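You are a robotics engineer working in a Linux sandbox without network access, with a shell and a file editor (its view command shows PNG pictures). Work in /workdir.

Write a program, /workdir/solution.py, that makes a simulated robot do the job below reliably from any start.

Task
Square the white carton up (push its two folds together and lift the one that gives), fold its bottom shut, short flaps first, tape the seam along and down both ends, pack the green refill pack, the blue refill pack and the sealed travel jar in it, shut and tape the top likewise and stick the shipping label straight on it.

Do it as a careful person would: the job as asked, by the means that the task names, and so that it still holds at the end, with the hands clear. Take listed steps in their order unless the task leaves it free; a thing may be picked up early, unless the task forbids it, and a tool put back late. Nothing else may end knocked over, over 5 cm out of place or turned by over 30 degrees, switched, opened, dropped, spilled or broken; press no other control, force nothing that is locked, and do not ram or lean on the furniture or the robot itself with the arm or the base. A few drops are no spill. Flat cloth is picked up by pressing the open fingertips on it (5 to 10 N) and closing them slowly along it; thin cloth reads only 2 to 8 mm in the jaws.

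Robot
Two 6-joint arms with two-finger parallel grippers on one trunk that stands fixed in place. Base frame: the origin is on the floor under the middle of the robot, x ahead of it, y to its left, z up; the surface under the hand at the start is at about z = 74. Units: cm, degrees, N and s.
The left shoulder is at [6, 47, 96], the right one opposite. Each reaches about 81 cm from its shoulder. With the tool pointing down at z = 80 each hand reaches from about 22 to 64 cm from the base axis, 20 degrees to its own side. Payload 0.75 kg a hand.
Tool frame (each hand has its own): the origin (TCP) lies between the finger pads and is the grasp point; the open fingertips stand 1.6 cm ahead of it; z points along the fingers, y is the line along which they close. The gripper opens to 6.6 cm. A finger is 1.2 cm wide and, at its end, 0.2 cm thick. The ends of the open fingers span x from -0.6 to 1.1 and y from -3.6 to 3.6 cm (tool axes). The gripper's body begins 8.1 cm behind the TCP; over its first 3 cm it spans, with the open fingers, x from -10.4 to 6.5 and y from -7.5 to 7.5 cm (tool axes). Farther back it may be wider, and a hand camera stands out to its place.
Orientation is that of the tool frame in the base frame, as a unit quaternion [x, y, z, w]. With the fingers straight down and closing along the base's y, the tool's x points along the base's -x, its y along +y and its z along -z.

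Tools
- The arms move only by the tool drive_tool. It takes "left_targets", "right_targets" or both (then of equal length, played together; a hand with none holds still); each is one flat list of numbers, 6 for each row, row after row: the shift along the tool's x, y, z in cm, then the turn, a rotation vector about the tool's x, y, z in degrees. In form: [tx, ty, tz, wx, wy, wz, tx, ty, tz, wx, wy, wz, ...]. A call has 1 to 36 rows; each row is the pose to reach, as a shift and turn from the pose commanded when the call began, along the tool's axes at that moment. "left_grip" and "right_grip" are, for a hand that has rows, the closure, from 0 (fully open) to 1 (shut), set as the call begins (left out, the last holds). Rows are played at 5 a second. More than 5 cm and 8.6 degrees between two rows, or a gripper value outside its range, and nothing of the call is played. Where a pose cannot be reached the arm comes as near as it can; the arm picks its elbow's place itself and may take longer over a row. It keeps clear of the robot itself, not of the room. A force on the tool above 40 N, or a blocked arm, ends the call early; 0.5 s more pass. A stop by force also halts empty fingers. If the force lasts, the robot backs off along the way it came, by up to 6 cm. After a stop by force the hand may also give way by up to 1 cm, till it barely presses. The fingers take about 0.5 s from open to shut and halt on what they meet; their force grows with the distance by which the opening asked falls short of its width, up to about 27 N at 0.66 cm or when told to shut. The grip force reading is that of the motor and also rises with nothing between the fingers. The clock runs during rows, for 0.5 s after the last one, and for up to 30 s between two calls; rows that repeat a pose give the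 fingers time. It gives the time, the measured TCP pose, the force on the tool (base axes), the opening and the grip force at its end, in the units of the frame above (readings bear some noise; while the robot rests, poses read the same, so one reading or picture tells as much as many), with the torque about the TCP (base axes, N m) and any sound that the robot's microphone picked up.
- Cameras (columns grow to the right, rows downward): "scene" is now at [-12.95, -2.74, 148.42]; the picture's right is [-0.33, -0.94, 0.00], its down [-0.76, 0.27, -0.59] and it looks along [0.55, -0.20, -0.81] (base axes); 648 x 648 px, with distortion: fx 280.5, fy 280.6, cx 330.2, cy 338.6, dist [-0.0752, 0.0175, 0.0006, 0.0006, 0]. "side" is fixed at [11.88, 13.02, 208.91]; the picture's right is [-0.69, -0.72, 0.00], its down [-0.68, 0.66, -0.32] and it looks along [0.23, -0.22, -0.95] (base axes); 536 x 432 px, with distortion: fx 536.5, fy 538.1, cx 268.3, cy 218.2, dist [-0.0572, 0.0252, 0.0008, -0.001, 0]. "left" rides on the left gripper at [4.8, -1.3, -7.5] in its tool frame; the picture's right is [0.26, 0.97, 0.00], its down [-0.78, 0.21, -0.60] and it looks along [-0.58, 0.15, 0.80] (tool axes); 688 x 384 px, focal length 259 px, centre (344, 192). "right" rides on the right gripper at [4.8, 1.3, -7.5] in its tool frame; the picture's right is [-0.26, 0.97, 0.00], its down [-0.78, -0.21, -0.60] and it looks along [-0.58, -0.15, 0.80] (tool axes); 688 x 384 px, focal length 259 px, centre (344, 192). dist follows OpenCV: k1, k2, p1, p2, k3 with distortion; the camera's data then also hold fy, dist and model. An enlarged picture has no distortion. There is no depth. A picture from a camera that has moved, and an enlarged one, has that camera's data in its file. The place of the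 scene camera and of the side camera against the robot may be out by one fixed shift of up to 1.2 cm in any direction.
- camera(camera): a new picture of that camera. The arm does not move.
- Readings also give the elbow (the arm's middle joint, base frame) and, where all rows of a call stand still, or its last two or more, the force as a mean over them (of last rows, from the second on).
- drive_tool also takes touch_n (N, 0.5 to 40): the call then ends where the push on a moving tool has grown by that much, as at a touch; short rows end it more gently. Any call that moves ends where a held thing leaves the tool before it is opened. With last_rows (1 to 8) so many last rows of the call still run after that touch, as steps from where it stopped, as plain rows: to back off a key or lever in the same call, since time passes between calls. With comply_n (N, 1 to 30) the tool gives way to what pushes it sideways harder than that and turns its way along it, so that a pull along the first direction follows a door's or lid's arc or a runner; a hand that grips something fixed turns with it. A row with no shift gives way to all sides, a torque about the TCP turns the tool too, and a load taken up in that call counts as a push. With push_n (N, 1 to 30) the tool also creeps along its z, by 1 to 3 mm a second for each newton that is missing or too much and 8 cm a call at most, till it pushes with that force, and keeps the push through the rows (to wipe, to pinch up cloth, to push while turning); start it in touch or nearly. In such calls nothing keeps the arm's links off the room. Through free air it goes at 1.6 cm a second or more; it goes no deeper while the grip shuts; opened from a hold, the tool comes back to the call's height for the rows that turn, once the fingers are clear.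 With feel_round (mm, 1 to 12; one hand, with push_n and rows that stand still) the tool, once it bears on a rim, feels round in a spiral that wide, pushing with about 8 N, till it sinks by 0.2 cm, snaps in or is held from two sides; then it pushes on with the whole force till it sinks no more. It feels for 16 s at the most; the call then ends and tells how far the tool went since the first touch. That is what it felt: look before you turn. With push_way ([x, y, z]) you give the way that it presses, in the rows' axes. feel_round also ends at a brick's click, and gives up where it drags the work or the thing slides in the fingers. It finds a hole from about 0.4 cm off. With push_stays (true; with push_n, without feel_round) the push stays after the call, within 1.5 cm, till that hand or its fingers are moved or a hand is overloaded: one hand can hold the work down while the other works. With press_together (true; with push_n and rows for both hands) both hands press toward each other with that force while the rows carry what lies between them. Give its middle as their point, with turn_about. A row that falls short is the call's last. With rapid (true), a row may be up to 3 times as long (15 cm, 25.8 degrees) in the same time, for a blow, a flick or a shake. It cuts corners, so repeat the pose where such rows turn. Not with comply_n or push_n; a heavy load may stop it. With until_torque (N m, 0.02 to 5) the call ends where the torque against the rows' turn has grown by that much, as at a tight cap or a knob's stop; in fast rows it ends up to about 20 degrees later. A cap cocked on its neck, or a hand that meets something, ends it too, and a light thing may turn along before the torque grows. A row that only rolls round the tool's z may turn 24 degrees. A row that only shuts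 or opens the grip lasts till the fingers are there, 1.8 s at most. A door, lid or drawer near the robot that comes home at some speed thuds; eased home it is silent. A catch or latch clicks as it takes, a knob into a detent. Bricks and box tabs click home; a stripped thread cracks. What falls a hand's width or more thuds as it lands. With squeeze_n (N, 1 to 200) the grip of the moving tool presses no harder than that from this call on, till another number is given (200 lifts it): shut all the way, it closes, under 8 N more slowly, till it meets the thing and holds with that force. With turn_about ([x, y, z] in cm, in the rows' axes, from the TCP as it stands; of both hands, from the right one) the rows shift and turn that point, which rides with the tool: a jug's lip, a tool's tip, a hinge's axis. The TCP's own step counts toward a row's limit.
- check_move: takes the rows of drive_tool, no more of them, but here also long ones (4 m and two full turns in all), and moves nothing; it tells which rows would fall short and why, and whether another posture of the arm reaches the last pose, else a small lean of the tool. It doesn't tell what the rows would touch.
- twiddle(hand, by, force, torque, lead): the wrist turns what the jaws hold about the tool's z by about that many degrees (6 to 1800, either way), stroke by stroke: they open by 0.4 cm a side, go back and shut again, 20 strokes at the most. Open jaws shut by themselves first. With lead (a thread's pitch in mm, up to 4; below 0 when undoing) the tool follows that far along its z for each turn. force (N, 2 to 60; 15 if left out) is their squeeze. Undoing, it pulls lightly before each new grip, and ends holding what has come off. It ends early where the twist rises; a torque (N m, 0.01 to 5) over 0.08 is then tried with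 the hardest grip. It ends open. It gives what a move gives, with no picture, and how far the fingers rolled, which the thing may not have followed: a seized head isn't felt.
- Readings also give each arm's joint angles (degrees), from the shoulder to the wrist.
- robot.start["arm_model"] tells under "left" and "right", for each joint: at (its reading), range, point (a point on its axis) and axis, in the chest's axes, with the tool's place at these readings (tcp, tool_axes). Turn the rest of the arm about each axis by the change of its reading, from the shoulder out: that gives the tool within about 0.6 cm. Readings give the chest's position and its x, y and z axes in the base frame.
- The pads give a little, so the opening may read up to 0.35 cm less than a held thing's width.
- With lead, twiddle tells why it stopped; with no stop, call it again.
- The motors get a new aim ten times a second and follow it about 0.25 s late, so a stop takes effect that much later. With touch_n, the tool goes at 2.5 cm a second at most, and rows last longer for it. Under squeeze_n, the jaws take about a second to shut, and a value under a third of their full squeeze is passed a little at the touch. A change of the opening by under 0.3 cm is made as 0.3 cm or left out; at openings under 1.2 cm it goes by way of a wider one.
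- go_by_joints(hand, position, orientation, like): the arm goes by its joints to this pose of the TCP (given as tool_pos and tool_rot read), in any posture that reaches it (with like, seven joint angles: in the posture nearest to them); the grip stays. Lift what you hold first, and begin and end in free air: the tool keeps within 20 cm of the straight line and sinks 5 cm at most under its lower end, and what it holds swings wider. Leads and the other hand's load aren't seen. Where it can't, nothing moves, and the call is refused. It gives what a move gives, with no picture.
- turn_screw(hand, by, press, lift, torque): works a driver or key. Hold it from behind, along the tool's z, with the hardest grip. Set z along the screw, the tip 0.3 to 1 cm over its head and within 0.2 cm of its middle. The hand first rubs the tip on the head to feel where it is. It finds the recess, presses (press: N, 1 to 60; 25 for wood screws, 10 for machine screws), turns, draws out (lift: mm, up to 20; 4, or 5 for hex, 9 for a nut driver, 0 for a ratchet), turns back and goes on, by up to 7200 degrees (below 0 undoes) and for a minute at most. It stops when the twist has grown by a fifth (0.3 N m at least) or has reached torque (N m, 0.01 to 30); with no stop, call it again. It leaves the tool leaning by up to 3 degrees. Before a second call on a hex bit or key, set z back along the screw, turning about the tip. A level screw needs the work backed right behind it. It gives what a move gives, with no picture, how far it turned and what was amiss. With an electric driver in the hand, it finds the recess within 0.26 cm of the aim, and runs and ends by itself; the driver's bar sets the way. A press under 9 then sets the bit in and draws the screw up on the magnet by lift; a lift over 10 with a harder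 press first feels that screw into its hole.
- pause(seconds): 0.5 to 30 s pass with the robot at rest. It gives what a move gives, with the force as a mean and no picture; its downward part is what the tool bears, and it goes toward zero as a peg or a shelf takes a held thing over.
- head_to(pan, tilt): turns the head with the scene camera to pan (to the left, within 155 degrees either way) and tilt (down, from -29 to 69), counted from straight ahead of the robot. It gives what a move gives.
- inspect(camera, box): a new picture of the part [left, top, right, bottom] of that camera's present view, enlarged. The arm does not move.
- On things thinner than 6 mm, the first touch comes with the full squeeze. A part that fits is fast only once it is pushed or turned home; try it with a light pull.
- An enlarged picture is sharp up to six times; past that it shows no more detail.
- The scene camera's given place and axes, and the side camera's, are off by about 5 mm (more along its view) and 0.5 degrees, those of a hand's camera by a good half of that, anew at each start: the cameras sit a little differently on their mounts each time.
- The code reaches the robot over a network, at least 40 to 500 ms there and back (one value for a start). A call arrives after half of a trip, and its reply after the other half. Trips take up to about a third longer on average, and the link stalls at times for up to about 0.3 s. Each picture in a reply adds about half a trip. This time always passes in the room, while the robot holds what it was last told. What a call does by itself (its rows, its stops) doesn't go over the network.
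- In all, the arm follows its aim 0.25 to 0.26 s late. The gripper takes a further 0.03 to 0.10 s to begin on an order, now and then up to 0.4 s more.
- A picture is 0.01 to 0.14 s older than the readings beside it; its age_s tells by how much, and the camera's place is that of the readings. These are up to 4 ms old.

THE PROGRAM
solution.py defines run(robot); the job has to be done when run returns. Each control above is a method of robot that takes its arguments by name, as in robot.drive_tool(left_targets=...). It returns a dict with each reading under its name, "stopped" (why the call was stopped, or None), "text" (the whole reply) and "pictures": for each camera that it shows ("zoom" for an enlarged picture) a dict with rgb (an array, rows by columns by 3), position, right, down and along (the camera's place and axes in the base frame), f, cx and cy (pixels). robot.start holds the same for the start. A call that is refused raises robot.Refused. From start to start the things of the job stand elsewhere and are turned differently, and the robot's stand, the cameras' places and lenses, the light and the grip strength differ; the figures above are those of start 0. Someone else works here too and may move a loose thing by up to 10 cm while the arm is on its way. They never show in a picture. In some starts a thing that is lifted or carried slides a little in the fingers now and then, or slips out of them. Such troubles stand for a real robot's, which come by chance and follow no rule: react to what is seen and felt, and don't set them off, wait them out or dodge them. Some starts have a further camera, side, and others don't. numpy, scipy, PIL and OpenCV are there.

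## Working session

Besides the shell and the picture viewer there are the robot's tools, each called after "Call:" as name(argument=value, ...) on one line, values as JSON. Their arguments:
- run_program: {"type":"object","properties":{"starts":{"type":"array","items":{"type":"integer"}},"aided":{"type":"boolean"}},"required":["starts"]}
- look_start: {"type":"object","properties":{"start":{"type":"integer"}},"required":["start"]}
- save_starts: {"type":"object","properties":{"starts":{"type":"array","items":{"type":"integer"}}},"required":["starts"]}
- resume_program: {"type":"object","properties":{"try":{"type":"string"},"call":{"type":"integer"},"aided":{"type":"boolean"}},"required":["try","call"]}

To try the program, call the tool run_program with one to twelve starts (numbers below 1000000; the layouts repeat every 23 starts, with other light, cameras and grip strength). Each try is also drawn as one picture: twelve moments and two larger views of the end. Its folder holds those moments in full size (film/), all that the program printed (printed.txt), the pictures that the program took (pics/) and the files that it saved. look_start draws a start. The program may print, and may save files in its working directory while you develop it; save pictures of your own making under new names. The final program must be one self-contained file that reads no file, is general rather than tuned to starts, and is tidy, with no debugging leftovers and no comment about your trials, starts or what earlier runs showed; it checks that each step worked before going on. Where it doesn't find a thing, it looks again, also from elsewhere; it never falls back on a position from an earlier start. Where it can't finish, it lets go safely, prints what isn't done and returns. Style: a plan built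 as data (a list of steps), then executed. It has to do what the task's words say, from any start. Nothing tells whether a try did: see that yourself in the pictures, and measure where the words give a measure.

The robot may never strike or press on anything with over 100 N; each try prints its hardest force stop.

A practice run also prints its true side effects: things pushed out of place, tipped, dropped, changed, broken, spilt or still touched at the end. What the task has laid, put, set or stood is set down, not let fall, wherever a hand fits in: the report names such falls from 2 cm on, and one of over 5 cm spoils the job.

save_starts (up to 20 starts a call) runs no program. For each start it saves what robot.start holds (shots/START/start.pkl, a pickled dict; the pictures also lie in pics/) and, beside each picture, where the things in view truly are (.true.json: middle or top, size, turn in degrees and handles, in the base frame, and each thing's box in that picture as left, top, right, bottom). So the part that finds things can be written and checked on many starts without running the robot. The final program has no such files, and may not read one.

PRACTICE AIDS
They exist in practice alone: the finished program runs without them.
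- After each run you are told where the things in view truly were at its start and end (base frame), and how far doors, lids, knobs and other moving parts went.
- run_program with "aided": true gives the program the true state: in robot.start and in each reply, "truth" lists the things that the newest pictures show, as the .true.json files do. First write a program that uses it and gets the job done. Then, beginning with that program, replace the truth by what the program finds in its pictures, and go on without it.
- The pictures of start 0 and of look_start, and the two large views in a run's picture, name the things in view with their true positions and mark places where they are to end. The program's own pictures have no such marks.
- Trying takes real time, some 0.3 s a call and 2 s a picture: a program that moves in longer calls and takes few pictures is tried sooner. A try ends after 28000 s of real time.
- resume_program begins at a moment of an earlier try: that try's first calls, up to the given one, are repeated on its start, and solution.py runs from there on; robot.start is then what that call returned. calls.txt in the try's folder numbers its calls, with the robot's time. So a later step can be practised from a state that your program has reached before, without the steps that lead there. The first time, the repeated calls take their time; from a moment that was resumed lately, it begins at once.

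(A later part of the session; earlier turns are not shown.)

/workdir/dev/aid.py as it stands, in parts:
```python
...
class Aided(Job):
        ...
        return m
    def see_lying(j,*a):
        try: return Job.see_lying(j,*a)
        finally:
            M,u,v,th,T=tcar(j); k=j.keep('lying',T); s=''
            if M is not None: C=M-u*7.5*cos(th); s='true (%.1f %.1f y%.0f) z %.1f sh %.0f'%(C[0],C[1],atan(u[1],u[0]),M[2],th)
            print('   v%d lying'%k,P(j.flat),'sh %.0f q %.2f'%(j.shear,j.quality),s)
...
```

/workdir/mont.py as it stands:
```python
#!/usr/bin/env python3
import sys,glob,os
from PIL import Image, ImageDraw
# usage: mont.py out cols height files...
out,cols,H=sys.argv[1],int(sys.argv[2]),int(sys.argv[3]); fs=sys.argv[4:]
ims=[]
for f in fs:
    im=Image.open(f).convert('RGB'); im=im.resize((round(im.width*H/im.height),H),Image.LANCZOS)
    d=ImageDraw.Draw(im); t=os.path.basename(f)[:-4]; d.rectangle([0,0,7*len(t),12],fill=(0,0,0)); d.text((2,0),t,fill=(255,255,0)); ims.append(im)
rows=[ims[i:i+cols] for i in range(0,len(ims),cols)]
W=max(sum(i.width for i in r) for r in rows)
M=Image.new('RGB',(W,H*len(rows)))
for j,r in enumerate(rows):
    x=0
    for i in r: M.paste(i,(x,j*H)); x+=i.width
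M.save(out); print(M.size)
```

```bash
cd /workdir; cat src/b_arm.py src/d_model.py
```

```text
# ---------------------------------------------------------------- arms

UPPER, BEND, FORE, HAND = 30.594, 11.31, 30.0, 19.97
JOINT_LOW = vec(-175, -104, 2, -175, 8, -175)
JOINT_HIGH = vec(175, 70, 178, 175, 126, 175)
REACH = 59.0
FLANGE = frame(HAND * X, X, Y)
TIP, OPEN = vec(0.35, 0, 1.6), 6.6
PLATFORM = (shift(-15, 0, 78), vec(30, 70, 5.3))
BODY = [PLATFORM, (shift(-15, 0, 115), vec(6, 6, 40))] + [(shift(6, y, 88), vec(6.5, 6.5, 10)) for y in (-47, 47)]
FINGER_BALLS = [(0.3, 0.2, 1.0, 0.6), (0, 0.5, -1.2, 1.3), (0, 1.0, -4.6, 2.6)]
BODY_BALLS = [(0, y, -8.9, 2.6) for y in (-5.5, -2, 2, 5.5)] + [
    (-0.4, 0, -12, 3), (-5, 0, -12.5, 1.8), (-8.2, 0, -12.4, 3.1), (0, 0, -16, 3.6), (0, 0, -20, 4)]


def tool(tip, z, y):
    """The pose with the middle of the fingertips at `tip`, pointing along z, closing along y."""
    return frame(tip, z, y) @ shift(-TIP)


def slanted(tip, swing, dip):
    """The hand pointing along y, swung toward x and dipped; its jaws are level, its big camera below."""
    return shift(tip) @ spin(Z, -swing) @ spin(X, -dip) @ tool(0 * Z, Y, X)


def rolled(way, angle):
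    """The same way with the hand rolled about its fingertips."""
    return np.asarray(way) @ spin(Z, angle, TIP)


def either(way, swings=(0,)):
    """A way with both rolls of the hand, and swung about the upright through the fingertips."""
    ways = [[spin(Z, swing, carry(pose, TIP)) @ pose for pose in way] for swing in swings]
    return np.array([rolled(way, roll) for way in ways for roll in (0, 180)])


class Arm:
    """One arm, always in the posture with the elbow up and the wrist bent forward."""

    def __init__(self, name):
        self.name = name
        self.side = 1 if name == 'left' else -1
        self.shoulder = vec(6, 47 * self.side, 96)
        self.zero = np.zeros(9)            # errors of the joint readings, then of the mount
        self.sag = np.zeros(6)             # by how much the joints stay off their command
        self.thing = None                  # the name of what the hand holds
        self.load = np.zeros((0, 4))       # balls around it, in tool axes
        self.read = self.sent = None       # measured and commanded pose, as the motors have them
        self.gap, self.force, self.adrift = OPEN, 0 * Z, False

    def chain(self, q):
        """The elbow's place and the tool's pose at these joint angles."""
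        q = np.moveaxis(q, -1, 0)
        elbow = shift(self.shoulder) @ spin(Z, q[0]) @ spin(Y, q[1] + BEND) @ shift(UPPER * Z)
        wrist = elbow @ spin(Y, q[2] - BEND - 90) @ shift(FORE * X)
        return spot(elbow), wrist @ spin(X, q[3]) @ spin(Y, q[4]) @ spin(X, q[5]) @ FLANGE

    def wrist(self, pose):
        return spot(pose) - HAND * pose[..., :3, 2] - self.shoulder

    def joints(self, pose):
        pose = np.asarray(pose)
        x, y, z = np.moveaxis(self.wrist(pose), -1, 0)
        fold = (x * x + y * y + z * z - UPPER ** 2 - FORE ** 2) / (2 * UPPER * FORE)
        fold = np.degrees(np.arccos(np.clip(fold, -1, 1)))
        lift = atan(np.hypot(x, y), z) - atan(FORE * sin(fold), UPPER + FORE * cos(fold))
        m = spin(Y, 90 - lift - fold) @ spin(Z, -atan(y, x)) @ pose @ inverse(FLANGE)
        return np.stack([atan(y, x), lift - BEND, fold + BEND, atan(m[..., 1, 0], -m[..., 2, 0]),
                         np.degrees(np.arccos(np.clip(m[..., 0, 0], -1, 1))),
                         atan(m[..., 0, 1], m[..., 0, 2])], -1)

    def true(self, read, zero=None):
        zero = self.zero if zero is None else zero
        return shift(zero[6:]) @ self.chain(self.joints(read) + zero[:6])[1]

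    def to_send(self, pose):
        return self.chain(self.joints(shift(-self.zero[6:]) @ pose) - self.zero[:6] - self.sag)[1]

    @property
    def pose(self):
        return self.true(self.read)

    @property
    def aim(self):
        return self.true(self.sent, self.zero + np.r_[self.sag, 0, 0, 0])

    @property
    def resting(self):
        """The command under which the free arm comes to rest where it is now."""
        return self.chain(self.joints(self.read) - self.sag)[1]

    @property
    def lag(self):
        """The shift that makes up for how far the hand trails its command."""
        return shift(spot(self.aim) - spot(self.pose))

    def unload(self):
        self.thing, self.load = None, self.load[:0]

    def pushing(self, way, force):
        """The options of a move that keeps pushing this way."""
        return dict(push_n=force, push_way=(unit(way) @ self.aim[:3, :3]).tolist())

    def ease(self, poses):
        """How far inside its reach and joint limits (4 degrees to the cm) the arm is at each pose."""
        poses = np.asarray(poses)
        q = self.joints(poses)
        limits = np.minimum(q - JOINT_LOW, JOINT_HIGH - q).min(-1) / 4
        return np.minimum(limits, REACH - norm(self.wrist(poses)))

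    def passes(self, a, b):
        """Whether the arm can go straight from one pose to the other."""
        poses = np.array([between(a, b, share) for share in np.linspace(0, 1, 12)])
        return self.ease(poses).min() > 0 and np.abs(np.diff(self.joints(poses), axis=0)).max() < 40

    def balls(self, poses, gap=None, loaded=True):
        """Balls around the fingers, the hand, its load and the forearm."""
        poses = np.asarray(poses)
        gap = self.gap if gap is None else gap
        own = np.array([(x, s * (y + gap / 2), z, r) for x, y, z, r in FINGER_BALLS for s in (-1, 1)]
                       + BODY_BALLS + [(5.1, -1.3 * self.side, -7.6, 1.6)] + list(self.load) * loaded)
        hand = carry(poses, own[:, :3])
        wrist = (self.wrist(poses) + self.shoulder)[..., None, :]
        elbow = self.chain(self.joints(poses))[0][..., None, :]
        places = np.concatenate([hand, wrist + (elbow - wrist) * np.linspace(0.2, 1, 5)[:, None]], -2)
        radii = np.broadcast_to(np.r_[own[:, 3], [4.0] * 5][:, None], places.shape[:-1] + (1,))
        return np.concatenate([places, radii], -1)


def ball_gap(these, those):
    """The least gap between two sets of balls."""
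    apart = norm(these[..., :, None, :3] - those[..., None, :, :3])
    return (apart - these[..., :, None, 3] - those[..., None, :, 3]).min((-1, -2))


class Driver:
    """Moves the two arms along lines, and through free air around the things on the table."""

    def __init__(self, robot):
        self.robot = robot
        self.left, self.right = self.arms = Arm('left'), Arm('right')
        self.blocks = {}                   # name -> boxes that the arms keep clear of
        self.heard = ''
        self.note(robot.start)
        for arm in self.arms:
            arm.sent, arm.adrift = arm.read, True

    def other(self, arm):
        return self.right if arm is self.left else self.left

    def note(self, reply):
        self.reply = reply
        self.heard += ' '.join(line for line in reply.get('text', '').split('\n') if 'heard' in line)
        for arm in self.arms:
            arm.read = shift(reply[arm.name + '_tool_pos'])
            arm.read[:3, :3] = Rotation.from_quat(reply[arm.name + '_tool_rot']).as_matrix()
            arm.gap = reply[arm.name + '_width']
            arm.force = np.array(reply[arm.name + '_contact_force'])

    def play(self, paths, gaps=None, **options):
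        """Play rows of poses, {arm: poses}; tells whether they all ran."""
        count = max(map(len, paths.values()))
        for arm, path in paths.items():
            if arm.ease(path).min() < -1.2:
                raise Trouble(f'the {arm.name} arm cannot reach far enough')
        paths = {arm: arm.to_send(np.array(list(path) + [path[-1]] * (count - len(path))))
                 for arm, path in paths.items()}
        for arm, gap in (gaps or {}).items():
            options[arm.name + '_grip'] = float(np.clip(1 - gap / OPEN, 0, 1))
        for first in range(0, count, 36):
            for arm, path in paths.items():
                rows = inverse(arm.sent) @ path[first:first + 36]
                options[arm.name + '_targets'] = np.hstack([spot(rows), turn_of(rows)]).ravel().tolist()
            self.note(self.robot.drive_tool(**options))
            short = bool(self.reply['stopped']) or 'out of reach' in self.reply['text']
            for arm, path in paths.items():
                arm.sent = arm.resting if short else path[first:first + 36][-1]
                if 'push_n' in options and not short:
                    way = arm.sent[:3, :3] @ options.get('push_way', Z)
                    crept = shift(way * (0.4 - spot(arm.lag) @ way))
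                    arm.sent, paths[arm] = crept @ arm.sent, crept @ path
                arm.adrift |= short or 'push_n' in options
            if short:
                return False
        return True

    def lines(self, ways, gaps=None, step=2.0, turn=6.0, rest=1, **options):
        """Move in straight lines through the poses of {arm: poses}, both arms in step."""
        ways = {arm: [arm.aim] + list(np.reshape(way, (-1, 4, 4))) for arm, way in ways.items()}
        paths = {arm: [] for arm in ways}
        for i in range(1, min(map(len, ways.values()))):
            count = 1 + int(max(strides(way[i - 1], way[i], step, turn) for way in ways.values()))
            for arm, way in ways.items():
                paths[arm] += [between(way[i - 1], way[i], (k + 1) / count) for k in range(count)]
        return self.play({arm: path + path[-1:] * rest for arm, path in paths.items()}, gaps, **options)

    def line(self, arm, way, gap=None, **options):
        return self.lines({arm: way}, None if gap is None else {arm: gap}, **options)

    def nudge(self, arm, move, **options):
        return self.line(arm, shift(move) @ arm.aim, **options)

    def grip(self, arm, gap, squeeze=200):
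        self.line(arm, arm.aim, gap, rest=3 if squeeze == 200 else 6, squeeze_n=squeeze)
        return arm.gap

    def settle(self, arm, goal, within=0.2, axes=(1, 1, 1), **options):
        """Take up the sag and the lag of the soft joints."""
        for _ in range(3):
            miss = (spot(goal) - spot(arm.pose)) * axes
            if norm(miss) < within or norm(miss) > 4.5:
                break
            self.nudge(arm, miss, **options)

    def boxes(self, skip):
        return [box for name, boxes in self.blocks.items() if name not in skip for box in boxes]

    def room(self, arm, poses, skip=(), gap=None, at_work=False):
        """The least gap between the arm, at each pose, and what it must not touch.

        At work the fingers may touch the table, the hand may come close to it, and the other arm is left out.
        """
        balls = arm.balls(poses, gap)
        gaps = [box_gap(box, balls).min(-1) - 1.5 for box in BODY]
        gaps += [box_gap(box, balls).min(-1) for box in self.boxes(skip)]
        gaps.append(((balls[..., 2] - balls[..., 3])[..., 6 * at_work:].min(-1) - TABLE) * (40 if at_work else 1))
        if not at_work:
            gaps.append(ball_gap(balls, self.other(arm).balls(self.other(arm).pose)) - 1)
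        return np.min(gaps, 0)

    def merit(self, arm, ways, skip=(), gap=OPEN):
        """The margin that the arm has all along each way of key poses."""
        ways = np.asarray(ways)
        merit = arm.ease(ways).min(-1)
        if ways.shape[-3] > 1:
            merit = np.where(np.abs(np.diff(arm.joints(ways), axis=-2)).max((-1, -2)) > 150, -20.0, merit)
        hopeful = np.argwhere(merit > -3)
        for part in np.array_split(hopeful, 1 + len(hopeful) // 500):
            part = tuple(part.T)
            merit[part] = np.minimum(merit[part], self.room(arm, ways[part], skip, gap, True).min(-1))
        return merit

    def choose(self, arm, ways, skip=(), gap=OPEN):
        """The best of several ways to do one thing; of nearly equal ones, the first."""
        merit = np.minimum(self.merit(arm, ways, skip, gap), 4)
        return np.asarray(ways)[np.argmax(merit > merit.max() - 0.5)]

    def route(self, arm, goal, gap, upright, margin, count):
        """Poses that lead clear of everything to the goal: the shortest way through a road map, or None."""
        rng = np.random.default_rng(0)
        ends = np.array([arm.aim, goal])
        near = np.minimum(self.room(arm, ends, gap=gap) - 0.3, margin)
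        slope, limits = margin / 6, np.minimum(arm.ease(ends).min() - 0.2, -1)

        def leg(a, b):
            share = np.linspace(0, 1, 3 + int(np.abs(q[a] - q[b]).max() / 2.5))
            if upright:
                return np.array([between(nodes[a], nodes[b], s) for s in share])
            return arm.chain(q[a] + np.outer(share, q[b] - q[a]))[1]

        def free(poses):
            needs = [n + slope * (norm(spot(poses) - spot(end)) + norm(turn_of(inverse(end) @ poses)) / 8)
                     for n, end in zip(near, ends)]
            return (self.room(arm, poses, gap=gap) >= np.minimum(np.minimum(*needs), margin)) & (arm.ease(poses) > limits)

        nodes = list(ends) + [shift(0, 0, up) @ end @ shift(0, 0, -back) for end in ends
                              for up in (0, 5, 10, 16, 24) for back in (0, 6, 12) if up or back]
        nodes += [shift(rng.normal((-3, 4 * arm.side, 12), 9)) @ between(*ends, rng.random())
                  for _ in range(count)]
        nodes += [shift(rng.normal((0, 0, 1), 1) * reach) @ end @ screw(0 * Z, rng.normal(0, 0.3 if upright else 3, 3) * reach)
                  for end in ends for reach in np.linspace(1, 12, count // 3)]
        nodes = np.array(nodes)
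        nodes = nodes[free(nodes) | (np.arange(len(nodes)) < 2)]
        q = arm.joints(nodes)
        cost = 2 + norm(spot(nodes)[:, None] - spot(nodes)) + 0.15 * norm(q[:, None] - q)
        legs = {}
        for _ in range(4 * count):
            before = dijkstra(cost, indices=0, return_predecessors=True)[1]
            if before[1] < 0:
                break
            way = [1]
            while way[0]:
                way.insert(0, before[way[0]])
            for a, b in zip(way, way[1:]):
                if (a, b) not in legs:
                    legs[a, b] = poses = leg(a, b)
                    if not free(poses).all() or np.abs(np.diff(arm.joints(poses), axis=0)).max() > 40:
                        cost[a, b] = cost[b, a] = 0
                        break
            else:
                return np.concatenate([legs[pair] for pair in zip(way, way[1:])])
        return None

    def travel(self, arm, goal, gap=None, upright=False, step=4.0, turn=7.5):
        """Go through free air; `upright` keeps a load from being tipped on the way."""
        if arm.ease(goal) < -1:
            raise Trouble(f'the {arm.name} arm cannot reach far enough')
        if arm.adrift:
            arm.sent = arm.resting
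        for margin, count in (2.5, 90), (1.3, 150), (0.4, 240):
            poses = self.route(arm, goal, max(arm.gap, gap or 0), upright, margin, count)
            if poses is not None:
                break
        else:
            raise Trouble(f'no free way for the {arm.name} arm')
        length = np.r_[0, np.cumsum([strides(a, b, step, turn) + 1e-6 for a, b in zip(poses, poses[1:])])]
        marks = np.interp(np.linspace(0, length[-1], 2 + int(length[-1]))[1:], length, np.arange(len(poses)))
        path = [between(poses[int(m)], poses[min(int(m) + 1, len(poses) - 1)], m % 1) for m in marks]
        if not self.play({arm: path + path[-1:]}, None if gap is None else {arm: gap}):
            raise Trouble(f'the {arm.name} arm was stopped on its way')
        if arm.adrift:
            self.note(self.robot.go_by_joints(
                hand=arm.name, position=spot(arm.sent).tolist(), like=self.reply[arm.name + '_joint angles'],
                orientation=Rotation.from_matrix(arm.sent[:3, :3]).as_quat().tolist()))
            arm.adrift = False

    def park(self, arm, gap=None):
        self.travel(arm, frame((22, 52 if arm is self.left else -70, 108), -Z, Y), gap)


# ---------------------------------------------------------------- the things

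END, SIDE = 11.175, 7.675          # from the carton's middle to the middle of its end and side walls
WALL, FLAP, CARD = 6.05, 7.6, 0.35  # half the walls' height, the flaps' length, the card's thickness
ON_FLAPS, ON_BOTTOM = TABLE + 2 * WALL + FLAP, TABLE + 2 * WALL + CARD / 2
GOODS = {'green pack': vec(5.75, 2.6, 2), 'blue pack': vec(5.75, 2.6, 2), 'jar': vec(2.8, 2.8, 5.1)}
FEEDER, LABEL = vec(6, 6, 3.7), vec(5.7, 3.8, 0)

# The gun's axes: x runs from the handle to the nose, y toward the roll; the origin is in the roller.
GUN_GRIP, GUN_HEIGHT = vec(-22.7, 3.8, 0), 2.9
GUN_BALLS = np.array([(x, 3.8, 0, 2) for x in (-28.5, -25, -21.5, -18)] + [(0, 0, z, 1.4) for z in (-1.6, 1.6)]
                     + [(-10.55 + 2.8 * cos(a), 6.2 + 2.8 * sin(a), 0, 3.1) for a in range(0, 360, 60)] + [(-4, 2, 0, 3)])


def tube_balls(shears):
    """Balls along the rims of the lying carton, from the middle of the wall that it lies on."""
    return np.array([(x + up * 2 * SIDE * cos(shear), y, 0.5 + up * 2 * SIDE * sin(shear), 0.3)
                     for shear, x, y, up in product(shears, np.linspace(-END, END, 5), (-13.6, -7, 0, 7, 13.6),
                                                    (0, 0.33, 0.67, 1))])


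def box_balls(half, middle=(0, 0, 0)):
    """Small balls all over a box."""
    grid = product(*[np.linspace(-h, h, 2 + int(h / 2.5)) for h in half])
    return np.array([(*(np.array(point) + middle), 0.3) for point in grid])


def placed(pose, balls):
    points = carry(pose, balls[:, :3])
    return np.concatenate([points, np.broadcast_to(balls[:, 3:], points.shape[:-1] + (1,))], -1)


def pack_model(colour):
    return np.concatenate([outline(rectangle(*GOODS['green pack'])),
                           patch((-5.4, -4, -2.3), (-2.2, -1.2, 1.2, 2.2), 2, colour, 2),
                           patch((-1.4, 0.5, 3, 5.4), (-2.3, 0, 2.3), 2, LIGHT)])


GOODS_MODELS = {
    'green pack': pack_model(GREEN), 'blue pack': pack_model(BLUE),
    'jar': np.concatenate([ring(0, 0, 5.1, 0.4, YELLOW, 2), ring(0, 0, 5.1, 1.05, YELLOW, 2), ring(0, 0, 5.1, 1.3, EDGE),
                           ring(0, 0, 5.1, 1.8, TAN), ring(0, 0, 5.1, 2.85, EDGE, 0.5)])}
LABEL_MODEL = np.concatenate([outline(rectangle(*LABEL)), patch(np.linspace(-5.3, 5.3, 8), (-3.5, 3.5), 0, LIGHT, 1.5),
                              patch(np.linspace(-3, 6.4, 8), (-4.5, 4.5), 0, DARK, 1.5),
                              patch([6.4], (-3, -1, 1, 3), 0, DARK, 1.5)])
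HANGING_LABEL = [(-5.5, 0.65), (-2.15, -1.05), (3.7, -5.9)]
HANGING_LABEL_MODEL = outline([(x, s * LABEL[1], z) for s in (1, -1) for x, z in HANGING_LABEL[::s]])
STUCK_LABEL_MODEL = np.concatenate([outline(rectangle(*LABEL)), patch(np.linspace(-5.2, 5.2, 8), (-3.4,), 0, LIGHT),
                                    patch(np.linspace(-4.2, 4.2, 8), (-1.8, 0, 1.8), 0, BUSY, 0.5)])
SHUT_MODEL = np.concatenate([outline(rectangle(END + 0.1, SIDE + 0.15, 0.15)),
                             *[stroke((x, -SIDE, 0), (x, -SIDE, -11), 10) for x in (-END - 0.15, END + 0.15)]])
SEAM_TAPE = patch(np.linspace(-10.5, 10.5, 22), np.linspace(-2.2, 2.2, 12), 0.2, TAN).reshape(22, 12, 8)
WALL_TAPE = probes([[(END + 0.2, y, -z) for y in (-1, 0, 1)] for z in np.arange(0.5, 9, 0.25)], TAN)
TAPED_MODEL = np.concatenate([
    SHUT_MODEL, outline(rectangle(END + 0.2, 2.4, 0.2)),
    patch(np.linspace(-10.8, 10.8, 14), (-1.8, 1.8), 0.2, TAN), patch((-12, 12), (-1.5, 0, 1.5), 0.2, TAN, -2),
    patch(np.linspace(-10.8, 10.8, 14), (-3.1, 3.1), 0.2, TAN, -1)])
LYING_GUN_MODEL = np.concatenate([
    ring(-10.55, 6.2, 2.5, 5.4, EDGE), ring(-10.55, 6.2, 2.5, 3.7, EDGE), ring(-10.55, 6.2, 2.5, 4.6, TAN),
    ring(-10.55, 6.2, 2.5, 2.6, BLUE), ring(0, 0, 2.7, 1.2, EDGE, 2), ring(0, 0, 2.7, 0.7, DARK, 2),
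    patch(np.linspace(-29, -17.5, 10), (3.2, 4.4), 1.5, BLUE, 1.5),
    patch(np.linspace(-29, -19, 8), (1.8, 7.2), 1.5, BLUE, -1)])
HELD_GUN_MODEL = np.concatenate([
    outline([(x, y, -3.1) for x, y in ((-17.55, 2.25), (-17.55, 7.75), (-7.2, 7.9), (0.7, 1), (0.1, -0.2), (-4.35, 1))]),
    ring(-10.25, 6.35, -2.55, 5.45, EDGE, 1.5, (22, 160)), ring(-10.25, 6.35, -2.55, 3.7, EDGE, 1, (30, 152)),
    ring(-10.25, 6.35, 2.5, 5.45, EDGE, 1, (100, 170)), ring(-10.25, 6.35, 0, 5.45, TAN, 1, (110, 170)),
    ring(-10.25, 6.35, -2.55, 4.6, TAN, 0.7, (30, 152)), patch((-21, -20, -19), (3.4, 4.2), -1.5, BLUE)])


def carton_panels(shear, upper, lower):
    """The corner and the two sides of each wall and flap, about the carton's middle.

    `upper` and `lower` are the angles of the left, right, near and far flap at each end.
    """
    along = 11 * X + np.zeros(np.shape(shear) + (3,))
    across = 7.5 * np.stack([cos(shear), sin(shear), 0 * shear], -1)
    panels = []
    for k, (middle, half) in enumerate(((-along, across), (along, -across), (-across, -along), (across, along))):
        out = np.cross(Z, unit(half))
        middle, reach = middle + out * CARD / 2, WALL - 0.4 * (k < 2)
        panels.append((middle - half - reach * Z, 2 * half, 2 * reach * Z + 0 * half))
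        half = half - 0.3 * unit(half)
        for up, angles in ((Z, upper), (-Z, lower)):
            angle = np.asarray(angles)[..., k, None]
            panels.append((middle - half + reach * up, 2 * half, FLAP * (up * cos(angle) - out * sin(angle))))
    return np.moveaxis(np.array(panels), (0, 1), (-3, -2))


def carton_layout():
    """The carton's probes: on which panel each lies, where, along which of its sides, its kind and weight."""
    rows = []
    for panel in range(12):
        count, wall = (7 if panel < 6 else 10), panel % 3 == 0
        for s in (np.arange(count) + 0.5) / count:
            rows += [] if wall else [(panel, s, 0, 1, EDGE, 0.6), (panel, s, 1, 1, EDGE, 1.2)]
        for t in (np.arange(7 if wall else 4) + 0.5) / (7 if wall else 4):
            rows += [(panel, s, t, 2, EDGE, 1) for s in ((0,) if wall else (0, 1))]
        rows += [(panel, s, t, 1, BUSY, -0.7) for s in (0.2, 0.4, 0.6, 0.8) for t in (0.33, 0.67)]
    return np.array(rows)


CARTON_LAYOUT = carton_layout()


def carton_model(panels, layout=CARTON_LAYOUT):
    own = panels[..., layout[:, 0].astype(int), :, :]
    points = own[..., 0, :] + layout[:, 1:2] * own[..., 1, :] + layout[:, 2:3] * own[..., 2, :]
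    return probes(points, layout[:, 4], layout[:, 5], unit(np.where(layout[:, 3:4] == 1, own[..., 1, :], own[..., 2, :])))


def in_view(points, eye, panels):
    """Whether no panel stands between the eye and each point."""
    rays = unit(eye - points)[:, None, :, None] + np.zeros((len(panels), 1, 1))
    sides = np.broadcast_to(np.swapaxes(panels[:, 1:], 1, 2), rays.shape[:-1] + (2,))
    offsets = (points[:, None] - panels[:, 0])[..., None]
    s, t, distance = np.moveaxis(np.linalg.solve(np.concatenate([sides, -rays], -1), offsets)[..., 0], -1, 0)
    return ~((np.abs(s - 0.5) < 0.52) & (np.abs(t - 0.5) < 0.52) & (distance > 0.45)).any(1)
```

```bash
cd /workdir; cat tmp/rw.py; python3 tmp/rw.py 142 | cut -c1-210 | head -120; cat dev/s4.py; cat res.sh; ls runs | tail -12
```

```text
import sys,re,glob
for r in sorted(glob.glob('runs/%s*'%sys.argv[1])):
    out=None
    for l in open(r+'/log.txt'):
        if 'tape_top done' in l: out=r[5:]+': '
        elif out is None: continue
        elif ' held ' in l:
            m=re.search(r'err \[(.*?)\].*roller \[(.*?)\] lean (\S+)',l)
            if m: e=list(map(float,m.group(1).split())); out+='(%s l%s e%.1f) '%(','.join(m.group(2).split()),m.group(3),e[1]) if abs(e[2])<8 else '(?) '
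        elif ' taped ' in l: out+='T%s '%(re.search(r'box (\[.*?\] y\S+)',l).group(1) if 'box' in l else '')
        elif 'heard' in l: out+=l.count('rip')*'r'+l.count('snap')*'S'+' '
        elif 'wall right' in l or 'TROUBLE' in l: print(re.sub(' +',' ',out),'=>',l.split()[-1] if 'wall right' in l else l[:80]); out=None
142_start1104: r (12.5,-0.6,1. l46 e0.7) r T[ 0.2 -0.3 -0.3] y-0 (?) (14.,-0.8,-0.7 l85 e0.8) (12.3,-0.1,0.2 l87 e0.9) r r r rrr r rrr r S (21.7,-1.6,-7. l29 e0.4) T  => 0.5
142_start1104: (13.3,-1.,0.4 l45 e1.1) T[ 0.5 -0.3 -0.3] y0 (14.5,-1.2,-1.3 l83 e0.9) r r (13.5,0.1,-3.1 l79 e1.5) r r r S (18.6,-0.9,-1. l37 e0.5) T  => 6.5
142_start1105: (13.2,-0.4,0.5 l44 e0.5) T[ 0.3 -0.2 -0. ] y0 (14.3,-0.3,-1.2 l83 e0.7) (?) (13.7,-1.1,-0.3 l85 e0.9) r (11.3,-0.8,0.9 l87 e0.9) r r r r rrr r r S r (10.3,-1.8,1. l60 e0.8) S T  => 2.25
142_start1105: (13.3,-0.6,0.2 l44 e0.5) T[ 0.3 -0.1 -0. ] y0 (14.2,-0.3,-1.2 l83 e0.7) (14.1,-0.6,-0.9 l84 e0.8) r (?) r r r rr r rrr rr S (21.9,-0.5,-6.6 l30 e0.2) T  => 2.25
142_start1105: r (13.8,-0.9,0.7 l43 e0.6) T[ 0.6 0.1 -0.3] y-0 (?) (?) (?) r r r r rrr S rS (22.1,-1.3,-6.4 l29 e0.3) T  => 2.5
142_start1106: (13.7,-0.3,0.4 l43 e0.9) T[-0. -0.2 -0. ] y0  => TROUBLE 11 tape_right_wall () Trouble('the tape gun is not to be seen in the han
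142_start1107: (14.,-0.5,0.7 l43 e0.2) T[ 0.3 0.4 -0. ] y-0 (?) (13.8,-0.3,-0.8 l86 e0.5) r (?) r r rr rrr r rrr rS (21.6,0.5,-6.1 l30 e-0.3) T  => 1.75
142_start1107: r (12.2,-0.1,1.1 l47 e0.4) r T[ 0.2 0.4 -0. ] y-0 (?) (?) r r (?) r r r S (19.1,-0.2,-1. l36 e0.2) T  => 5.5
142_start1107: (13.4,-0.8,0.3 l44 e0.4) T[-0.1 0.3 -0. ] y-1 (14.7,0.1,-1.2 l83 e0.1) (14.1,-0.1,-1.1 l84 e0.4) (13.7,-0.5,-0.6 l85 e0.7) (?) r r rr rrr rrrr rS (21.6,-1.1,-7.1 l29 e-0.1) T  => 0.5
142_start1107: r r (13.3,-0.3,0.2 l44 e0.1) T[-0. 0.2 -0. ] y-0 (?) (?) r r (11.4,-0.,0.8 l89 e0.5) rr r rr rr rrrr rS (22.1,-0.4,-7. l28 e-0.0) T  => 1.5
142_start1107: (13.3,-0.5,-0.1 l44 e0.1) T[-0. 0.3 -0. ] y0 (14.5,-0.2,-1.1 l84 e0.2) r (13.1,0.6,-3.2 l78 e0.2) S (19.,0.3,-1.5 l37 e0.4) T  => 3.5
142_start1109: (13.6,-0.2,0.5 l44 e0.7) T[ 0.3 0.2 -0. ] y-0 (14.6,-0.9,-1. l83 e0.7) (?) (13.6,-1.1,0.2 l86 e0.6) (14.1,-0.7,-0.6 l84 e0.9) (10.9,-0.6,0.8 l87 e0.8) r r r rr rr rr r rrr r (10.9,-0.2,1. l57 e0.
142_start1109: (14.,-0.3,0.2 l42 e0.8) T[ 0.3 0.2 -0. ] y0 (14.7,-0.9,-1. l83 e1.0) (13.8,-1.1,-0.1 l85 e0.8) (?) (?) r r r rr rr r r S r (10.6,-1.4,1. l59 e0.7) S T  => 0.5
142_start1109: (13.5,-0.1,0.2 l43 e0.7) T[ 0.3 0.2 -0. ] y0 (14.6,-0.8,-0.9 l83 e0.7) (?) (10.6,-0.8,0.7 l87 e1.1) r r r rr rr r rrr r (10.9,-1.1,1. l58 e0.9) S T  => 0.5
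142_start1109: (13.5,-0.4,0.4 l43 e0.7) T[ 0.3 0.2 -0. ] y-0 (14.4,-0.6,-0.9 l83 e0.8) (?) (?) r r rr r rr rrr r (10.7,-0.4,1.1 l58 e1.0) S T  => 0.5
142_start1113: (13.3,-0.4,0.2 l44 e0.9) T[ 0.1 -0.2 -0. ] y-0 (14.7,-0.8,-0.9 l83 e0.8) (13.7,-0.8,-0.7 l86 e1.0) r (?) r r r r rrr r rrr r (11.7,1.,1. l57 e1.1) S T  => 2.0
142_start1113: (13.5,-0.3,-0.1 l43 e1.0) T[ 0. -0.2 -0. ] y-0 (14.6,-0.7,-1.3 l83 e0.6) r (?) r r r S (19.2,-0.7,-0.6 l36 e0.4) T  => 6.0
142_start1113: (14.2,-0.2,0.6 l43 e1.0) T[ 0. -0.1 -0. ] y0 (15.,-0.9,-1. l82 e0.9) (13.9,-1.,-0.7 l85 e0.9) r (?) r rr rrr r rrrr rS (21.6,-0.2,-6.1 l29 e0.3) T  => 1.75
142_start1118: (13.,0.4,0.5 l44 e0.1) T[-0. 0.5 -0. ] y-0 (14.1,0.2,-0.9 l84 e0.0) r (13.,0.8,-2.8 l79 e0.3) r r r S (19.2,0.3,-0.9 l35 e-0.2) T  => 5.5
142_start1118: (13.4,-0.1,0.4 l43 e-0.0) T[-0.3 0.5 -0. ] y-0 (14.4,0.2,-0.9 l84 e0.1) (?) r r (12.7,0.6,-2.9 l80 e0.2) r r S (18.4,-0.,-1.1 l38 e0.0) T  => 3.25
142_start1120: (13.4,-0.6,-0.2 l43 e0.7) T[ 0.3 0.1 -0.3] y1 (14.1,-0.9,-0.8 l83 e0.8) r (13.3,-0.,-2.2 l80 e0.9) r r S (19.9,0.2,-0.4 l32 e0.4) T  => 6.5
CLOSE=[('fold_short_flaps',),('fold_long_flaps',),('take_gun',),('reach_wall',),('tape_left_wall',),('tape_top',),('tape_right_wall',),('put_gun_back',),('check_tape',)]
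STEPS=[('survey',),('clear_goods',),('drag_flat',),('square_up',),('stand_up',),*CLOSE]
LOUD=()
QUIET=1
#!/bin/bash
# res.sh run mark [offset]: embed a saved state
python3 - "$1" "$2" "${3:-0}" <<'P'
import sys,base64,pickle,glob
f=glob.glob('/workdir/runs/%s*/mark_%s.pkl'%(sys.argv[1],sys.argv[2]))[0]; d=pickle.load(open(f,'rb')); d['n']+=int(sys.argv[3])
open('/workdir/solution.py','a').write('\nRESUME=%r\n'%base64.b64encode(pickle.dumps(d)).decode()); print(f.split('/')[-2],'call',d['n'])
P
140_start1082
141_start1082
142_start1104
142_start1105
142_start1106
142_start1107
142_start1109
142_start1112
142_start1113
142_start1118
142_start1120
142_start1122
```

```bash
cd /workdir; sed -i 's/    def see_lying(j,\*a):/    def see_lying(j,*a,**kw):/; s/try: return Job.see_lying(j,\*a)/try: return Job.see_lying(j,*a,**kw)/' dev/aid.py; for s in 1104 1118 1120 1107 1113; do echo == $s; grep -n -E "peek|#1[5-8] |TROUBLE.*pack|q .* true .*\|" runs/142_start$s/log.txt | grep -E "pack|jar" | cut -c1-260; done; ls runs/142_start1104 | grep -E "peek|trouble" | grep png
```

```text
== 1104
175:   v101 green pack q 0.87 (-7.0 1.9 -9.6 y84) true [-7.   1.7 -9.6] y84 t0 || box [-0.1  0.1 -0. ] y-2 t0 btf=0 ftf=-39
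176:#16 pack done: call 517 t=1112 cpu 3 margin 1.5 rss 360
179:   v104 blue pack q 0.85 (6.3 0.5 -9.6 y94) true [ 6.2  0.5 -9.6] y-84 t0 | [-6.3  0.2 -9.6] y-87 t0 || box [ 0.9 -0.4 -0. ] y6 t0 btf=0 ftf=-39
180:#17 pack done: call 538 t=1151 cpu 4 margin 1.5 rss 360
184:   v108 jar q 0.30 False true [ 5.8 -0.3 -9.6] y87 t0 | [-1.9  2.1 -6.1] y32 t54 | [-7.   0.8 -9.6] y87 t0 || box [ 0.1 -0.6 -0. ] y-0 t0 btf=0 ftf=-39
185:TROUBLE 18 pack ('jar', 0) Trouble('the jar is not in its place in the carton') [('pack', 2037)] call 558
193:TROUBLE 18 pack ('jar', 0) Trouble('the jar is not to be seen') [('see_item', 2324), ('see_item', 995), ('find', 937)] call 571
201:TROUBLE 18 pack ('jar', 0) Trouble('the jar is not to be seen') [('see_item', 2324), ('see_item', 995), ('find', 937)] call 583
209:TROUBLE 18 pack ('jar', 0) Trouble('the jar is not to be seen') [('see_item', 2324), ('see_item', 995), ('find', 937)] call 595
== 1118
101:   v62 green pack q 0.77 (-7.1 0.9 -9.6 y86) true [-7.4  1.4 -9.5] y86 t1 || box [-0.1  0.7 -0. ] y-1 t0 btf=0 ftf=-45
102:#16 pack done: call 367 t=886 cpu 7 margin 1.6 rss 365
105:   v65 blue pack q 0.80 (6.7 0.1 -9.6 y97) true [ 6.4  0.6 -9.6] y-83 t0 | [-7.2  1.2 -9.6] y87 t0 || box [-0.   0.5 -0. ] y-0 t0 btf=0 ftf=-46
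106:#17 pack done: call 386 t=929 cpu 6 margin 1.6 rss 365
109:   v68 jar q 0.84 (0.8 0.9 -6.5 y90) true [ 0.6  1.4 -6.8] y-46 t0 | [ 6.5  0.6 -9.6] y-84 t0 | [-7.2  1.2 -9.6] y86 t0 || box [-0.   0.5 -0. ] y-1 t0 btf=0 ftf=-45
110:#18 pack done: call 403 t=968 cpu 3 margin 1.6 rss 365
== 1120
111:   v70 green pack q 0.83 (-7.2 0.9 -9.6 y85) true [-7.4  1.2 -9.5] y86 t1 || box [-0.2 -0.2 -0. ] y1 t0 btf=0 ftf=-41
112:#16 pack done: call 390 t=902 cpu 4 margin 1.5 rss 366
115:   v73 blue pack q 0.84 (6.7 1.5 -9.6 y91) true [ 6.4  2.  -9.6] y-88 t0 | [-6.1  0.8 -9.6] y-88 t0 || box [ 1.   0.1 -0. ] y6 t0 btf=0 ftf=-41
116:#17 pack done: call 408 t=941 cpu 5 margin 1.5 rss 366
120:   v77 jar q 0.36 False true [ 5.4  1.  -9.6] y86 t0 | [-2.1  3.3 -6.1] y80 t59 | [-7.2  1.1 -9.6] y86 t0 || box [-0.1 -0.4 -0. ] y0 t0 btf=0 ftf=-41
121:TROUBLE 18 pack ('jar', 0) Trouble('the jar is not in its place in the carton') [('pack', 2037)] call 429
129:TROUBLE 18 pack ('jar', 0) Trouble('the jar is not to be seen') [('see_item', 2324), ('see_item', 995), ('find', 937)] call 442
137:TROUBLE 18 pack ('jar', 0) Trouble('the jar is not to be seen') [('see_item', 2324), ('see_item', 995), ('find', 937)] call 454
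145:TROUBLE 18 pack ('jar', 0) Trouble('the jar is not to be seen') [('see_item', 2324), ('see_item', 995), ('find', 937)] call 466
== 1107
179:   v104 green pack q 0.85 (-7.5 0.8 -9.6 y85) true [-7.3  1.2 -9.2] y85 t5 || box [ 0.2  0.2 -0. ] y0 t0 btf=0 ftf=-44
180:#16 pack done: call 530 t=1078 cpu 6 margin 1.8 rss 365
183:   v107 blue pack q 0.84 (6.9 0.8 -9.6 y92) true [ 6.7  1.3 -9.5] y-88 t0 | [-7.   1.2 -9.5] y84 t1 || box [ 0.2  0.2 -0. ] y-0 t0 btf=0 ftf=-44
184:#17 pack done: call 548 t=1112 cpu 4 margin 1.8 rss 365
187:   v110 jar q 0.86 (0.6 2.8 -6.5 y90) true [ 1.   3.2 -6.6] y27 t4 | [ 6.6  1.2 -9.6] y-88 t0 | [-7.1  1.3 -9.6] y84 t0 || box [ 0.2  0.2 -0. ] y-0 t0 btf=0 ftf=-44
188:#18 pack done: call 566 t=1146 cpu 3 margin 1.8 rss 365
== 1113
173:   v98 green pack q 0.77 (-7.0 0.7 -9.6 y83) true [-7.3  0.6 -9.4] y84 t3 || box [ 0.1 -0.  -0. ] y0 t0 btf=0 ftf=-34
174:#16 pack done: call 518 t=1087 cpu 3 margin 2.4 rss 365
179:   v103 blue pack q 0.87 (7.9 1.4 -9.6 y94) true [ 7.5  1.2 -9.5] y-86 t0 | [-7.1  0.8 -9.5] y83 t0 || box [ 0.1 -0.  -0. ] y-1 t0 btf=0 ftf=-34
180:#17 pack done: call 547 t=1142 cpu 6 margin 2.4 rss 365
183:   v106 jar q 0.85 (1.0 3.0 -6.5 y90) true [ 1.1  2.8 -6.6] y-23 t4 | [ 7.5  1.2 -9.6] y-85 t0 | [-7.1  0.6 -9.6] y84 t0 || box [ 0.1 -0.1 -0. ] y-0 t0 btf=0 ftf=-34
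184:#18 pack done: call 564 t=1177 cpu 4 margin 2.4 rss 365
v056_trouble.png
v101_peek.png
v104_peek.png
v108_peek.png
v109_trouble.png
v112_trouble.png
v115_trouble.png
v118_trouble.png
```

```bash
cd /workdir; r=runs/142_start1104; ls $r | grep -E "v10[0-9].*png"; sed -n 170,192p $r/log.txt | cut -c1-220; python3 mont.py tmp/m.png 3 330 $r/v101_peek.png $r/v104_peek.png $r/v108_peek.png $r/v106*.png $r/v107*.png $r/v109*.png; cat $r/printed.txt | tail -20 | cut -c1-200
```

```text
v100_top.png
v101_peek.png
v102_hand.png
v103_top.png
v104_peek.png
v105_hand.png
v106_top.png
v107_top.png
v108_peek.png
v109_trouble.png
   v97 top (33.0 5.4 86.3 y-93) sh 90 [ 2.  3. -0.  0.] q 0.50 true (32.5 5.4 y-93) z 86.2 tilt 0 sh 89 btf=1 ftf=0 ltf=1 rtf=0
   v98 top (33.7 5.6 86.3 y-91) sh 90 [  2.   3.  -3. -42.] q 0.51 
#15 spread_flap done: call 499 t=1074 cpu 3 margin 1.5 rss 360
   v99 hand green pack (48.2 37.9 76.0 y-1) -> (48.1 37.9 76.0 y-1) q 0.89
   v100 top (33.6 5.6 86.3 y-91) sh 90 [  2.   3.  -3. -42.] q 0.45 true (33.1 5.5 y-92) z 86.2 tilt 0 sh 89 btf=0 ftf=-39 ltf=1 rtf=0
   v101 green pack q 0.87 (-7.0 1.9 -9.6 y84) true [-7.   1.7 -9.6] y84 t0 || box [-0.1  0.1 -0. ] y-2 t0 btf=0 ftf=-39
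#16 pack done: call 517 t=1112 cpu 3 margin 1.5 rss 360
   v102 hand blue pack (33.4 37.8 76.0 y1) -> (33.1 37.8 76.0 y-0) q 0.89
   v103 top (34.4 5.7 86.3 y-93) sh 90 [  2.   3.  -3. -42.] q 0.44 true (33.7 5.6 y-93) z 86.2 tilt 0 sh 89 btf=0 ftf=-39 ltf=1 rtf=0
   v104 blue pack q 0.85 (6.3 0.5 -9.6 y94) true [ 6.2  0.5 -9.6] y-84 t0 | [-6.3  0.2 -9.6] y-87 t0 || box [ 0.9 -0.4 -0. ] y6 t0 btf=0 ftf=-39
#17 pack done: call 538 t=1151 cpu 4 margin 1.5 rss 360
   v105 hand jar (60.2 38.1 79.1 y0) -> (60.1 38.1 79.1 y0) q 0.87
   v106 top (34.5 4.9 86.3 y-86) sh 90 [  2.   3.  -3. -42.] q 0.41 true (34.0 4.8 y-87) z 86.2 tilt 0 sh 89 btf=0 ftf=-39 ltf=1 rtf=0
   v107 top (34.6 4.9 86.3 y-86) sh 90 [  2.   3.  -3. -42.] q 0.41 true (34.0 4.8 y-87) z 86.2 tilt 0 sh 89 btf=0 ftf=-39 ltf=1 rtf=0
   v108 jar q 0.30 False true [ 5.8 -0.3 -9.6] y87 t0 | [-1.9  2.1 -6.1] y32 t54 | [-7.   0.8 -9.6] y87 t0 || box [ 0.1 -0.6 -0. ] y-0 t0 btf=0 ftf=-39
TROUBLE 18 pack ('jar', 0) Trouble('the jar is not in its place in the carton') [('pack', 2037)] call 558
   at l tip [34.5  7.8 96.6] err [ 0.1 -0.1 -0.7] F [ 11.6 -11.1   0.9] w 6.59 ease 8.6
   at r tip [ 21.7 -70.2 106.5] err [ 0.  -0.2  0.1] F [ 0.  -0.5 -0.8] w 0.0 ease 8.3
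Could not pack the travel jar: the jar is not in its place in the carton.
   withdrawn right
   withdrawn left
   v110 top (34.6 5.0 86.3 y-86) sh 90 [  3.   0.  -3. -41.] q 0.43 
   v111 hand jar (60.1 38.1 79.1 y0) -> (60.1 38.1 79.1 y0) q 0.03
(1773, 660)
TROUBLE 13 check_tape () Trouble('the tape does not run along the seam and down both ends') [('check_tape', 1941)] call 319
TROUBLE 18 pack ('jar', 0) Trouble('the jar is not in its place in the carton') [('pack', 2037)] call 558
TROUBLE 18 pack ('jar', 0) Trouble('the jar is not to be seen') [('see_item', 2324), ('see_item', 995), ('find', 937)] call 571
TROUBLE 18 pack ('jar', 0) Trouble('the jar is not to be seen') [('see_item', 2324), ('see_item', 995), ('find', 937)] call 583
TROUBLE 18 pack ('jar', 0) Trouble('the jar is not to be seen') [('see_item', 2324), ('see_item', 995), ('find', 937)] call 595
end 601 Not done: pack the travel jar; fold the short flaps of the top; shut and tape the top; stick the lab
```

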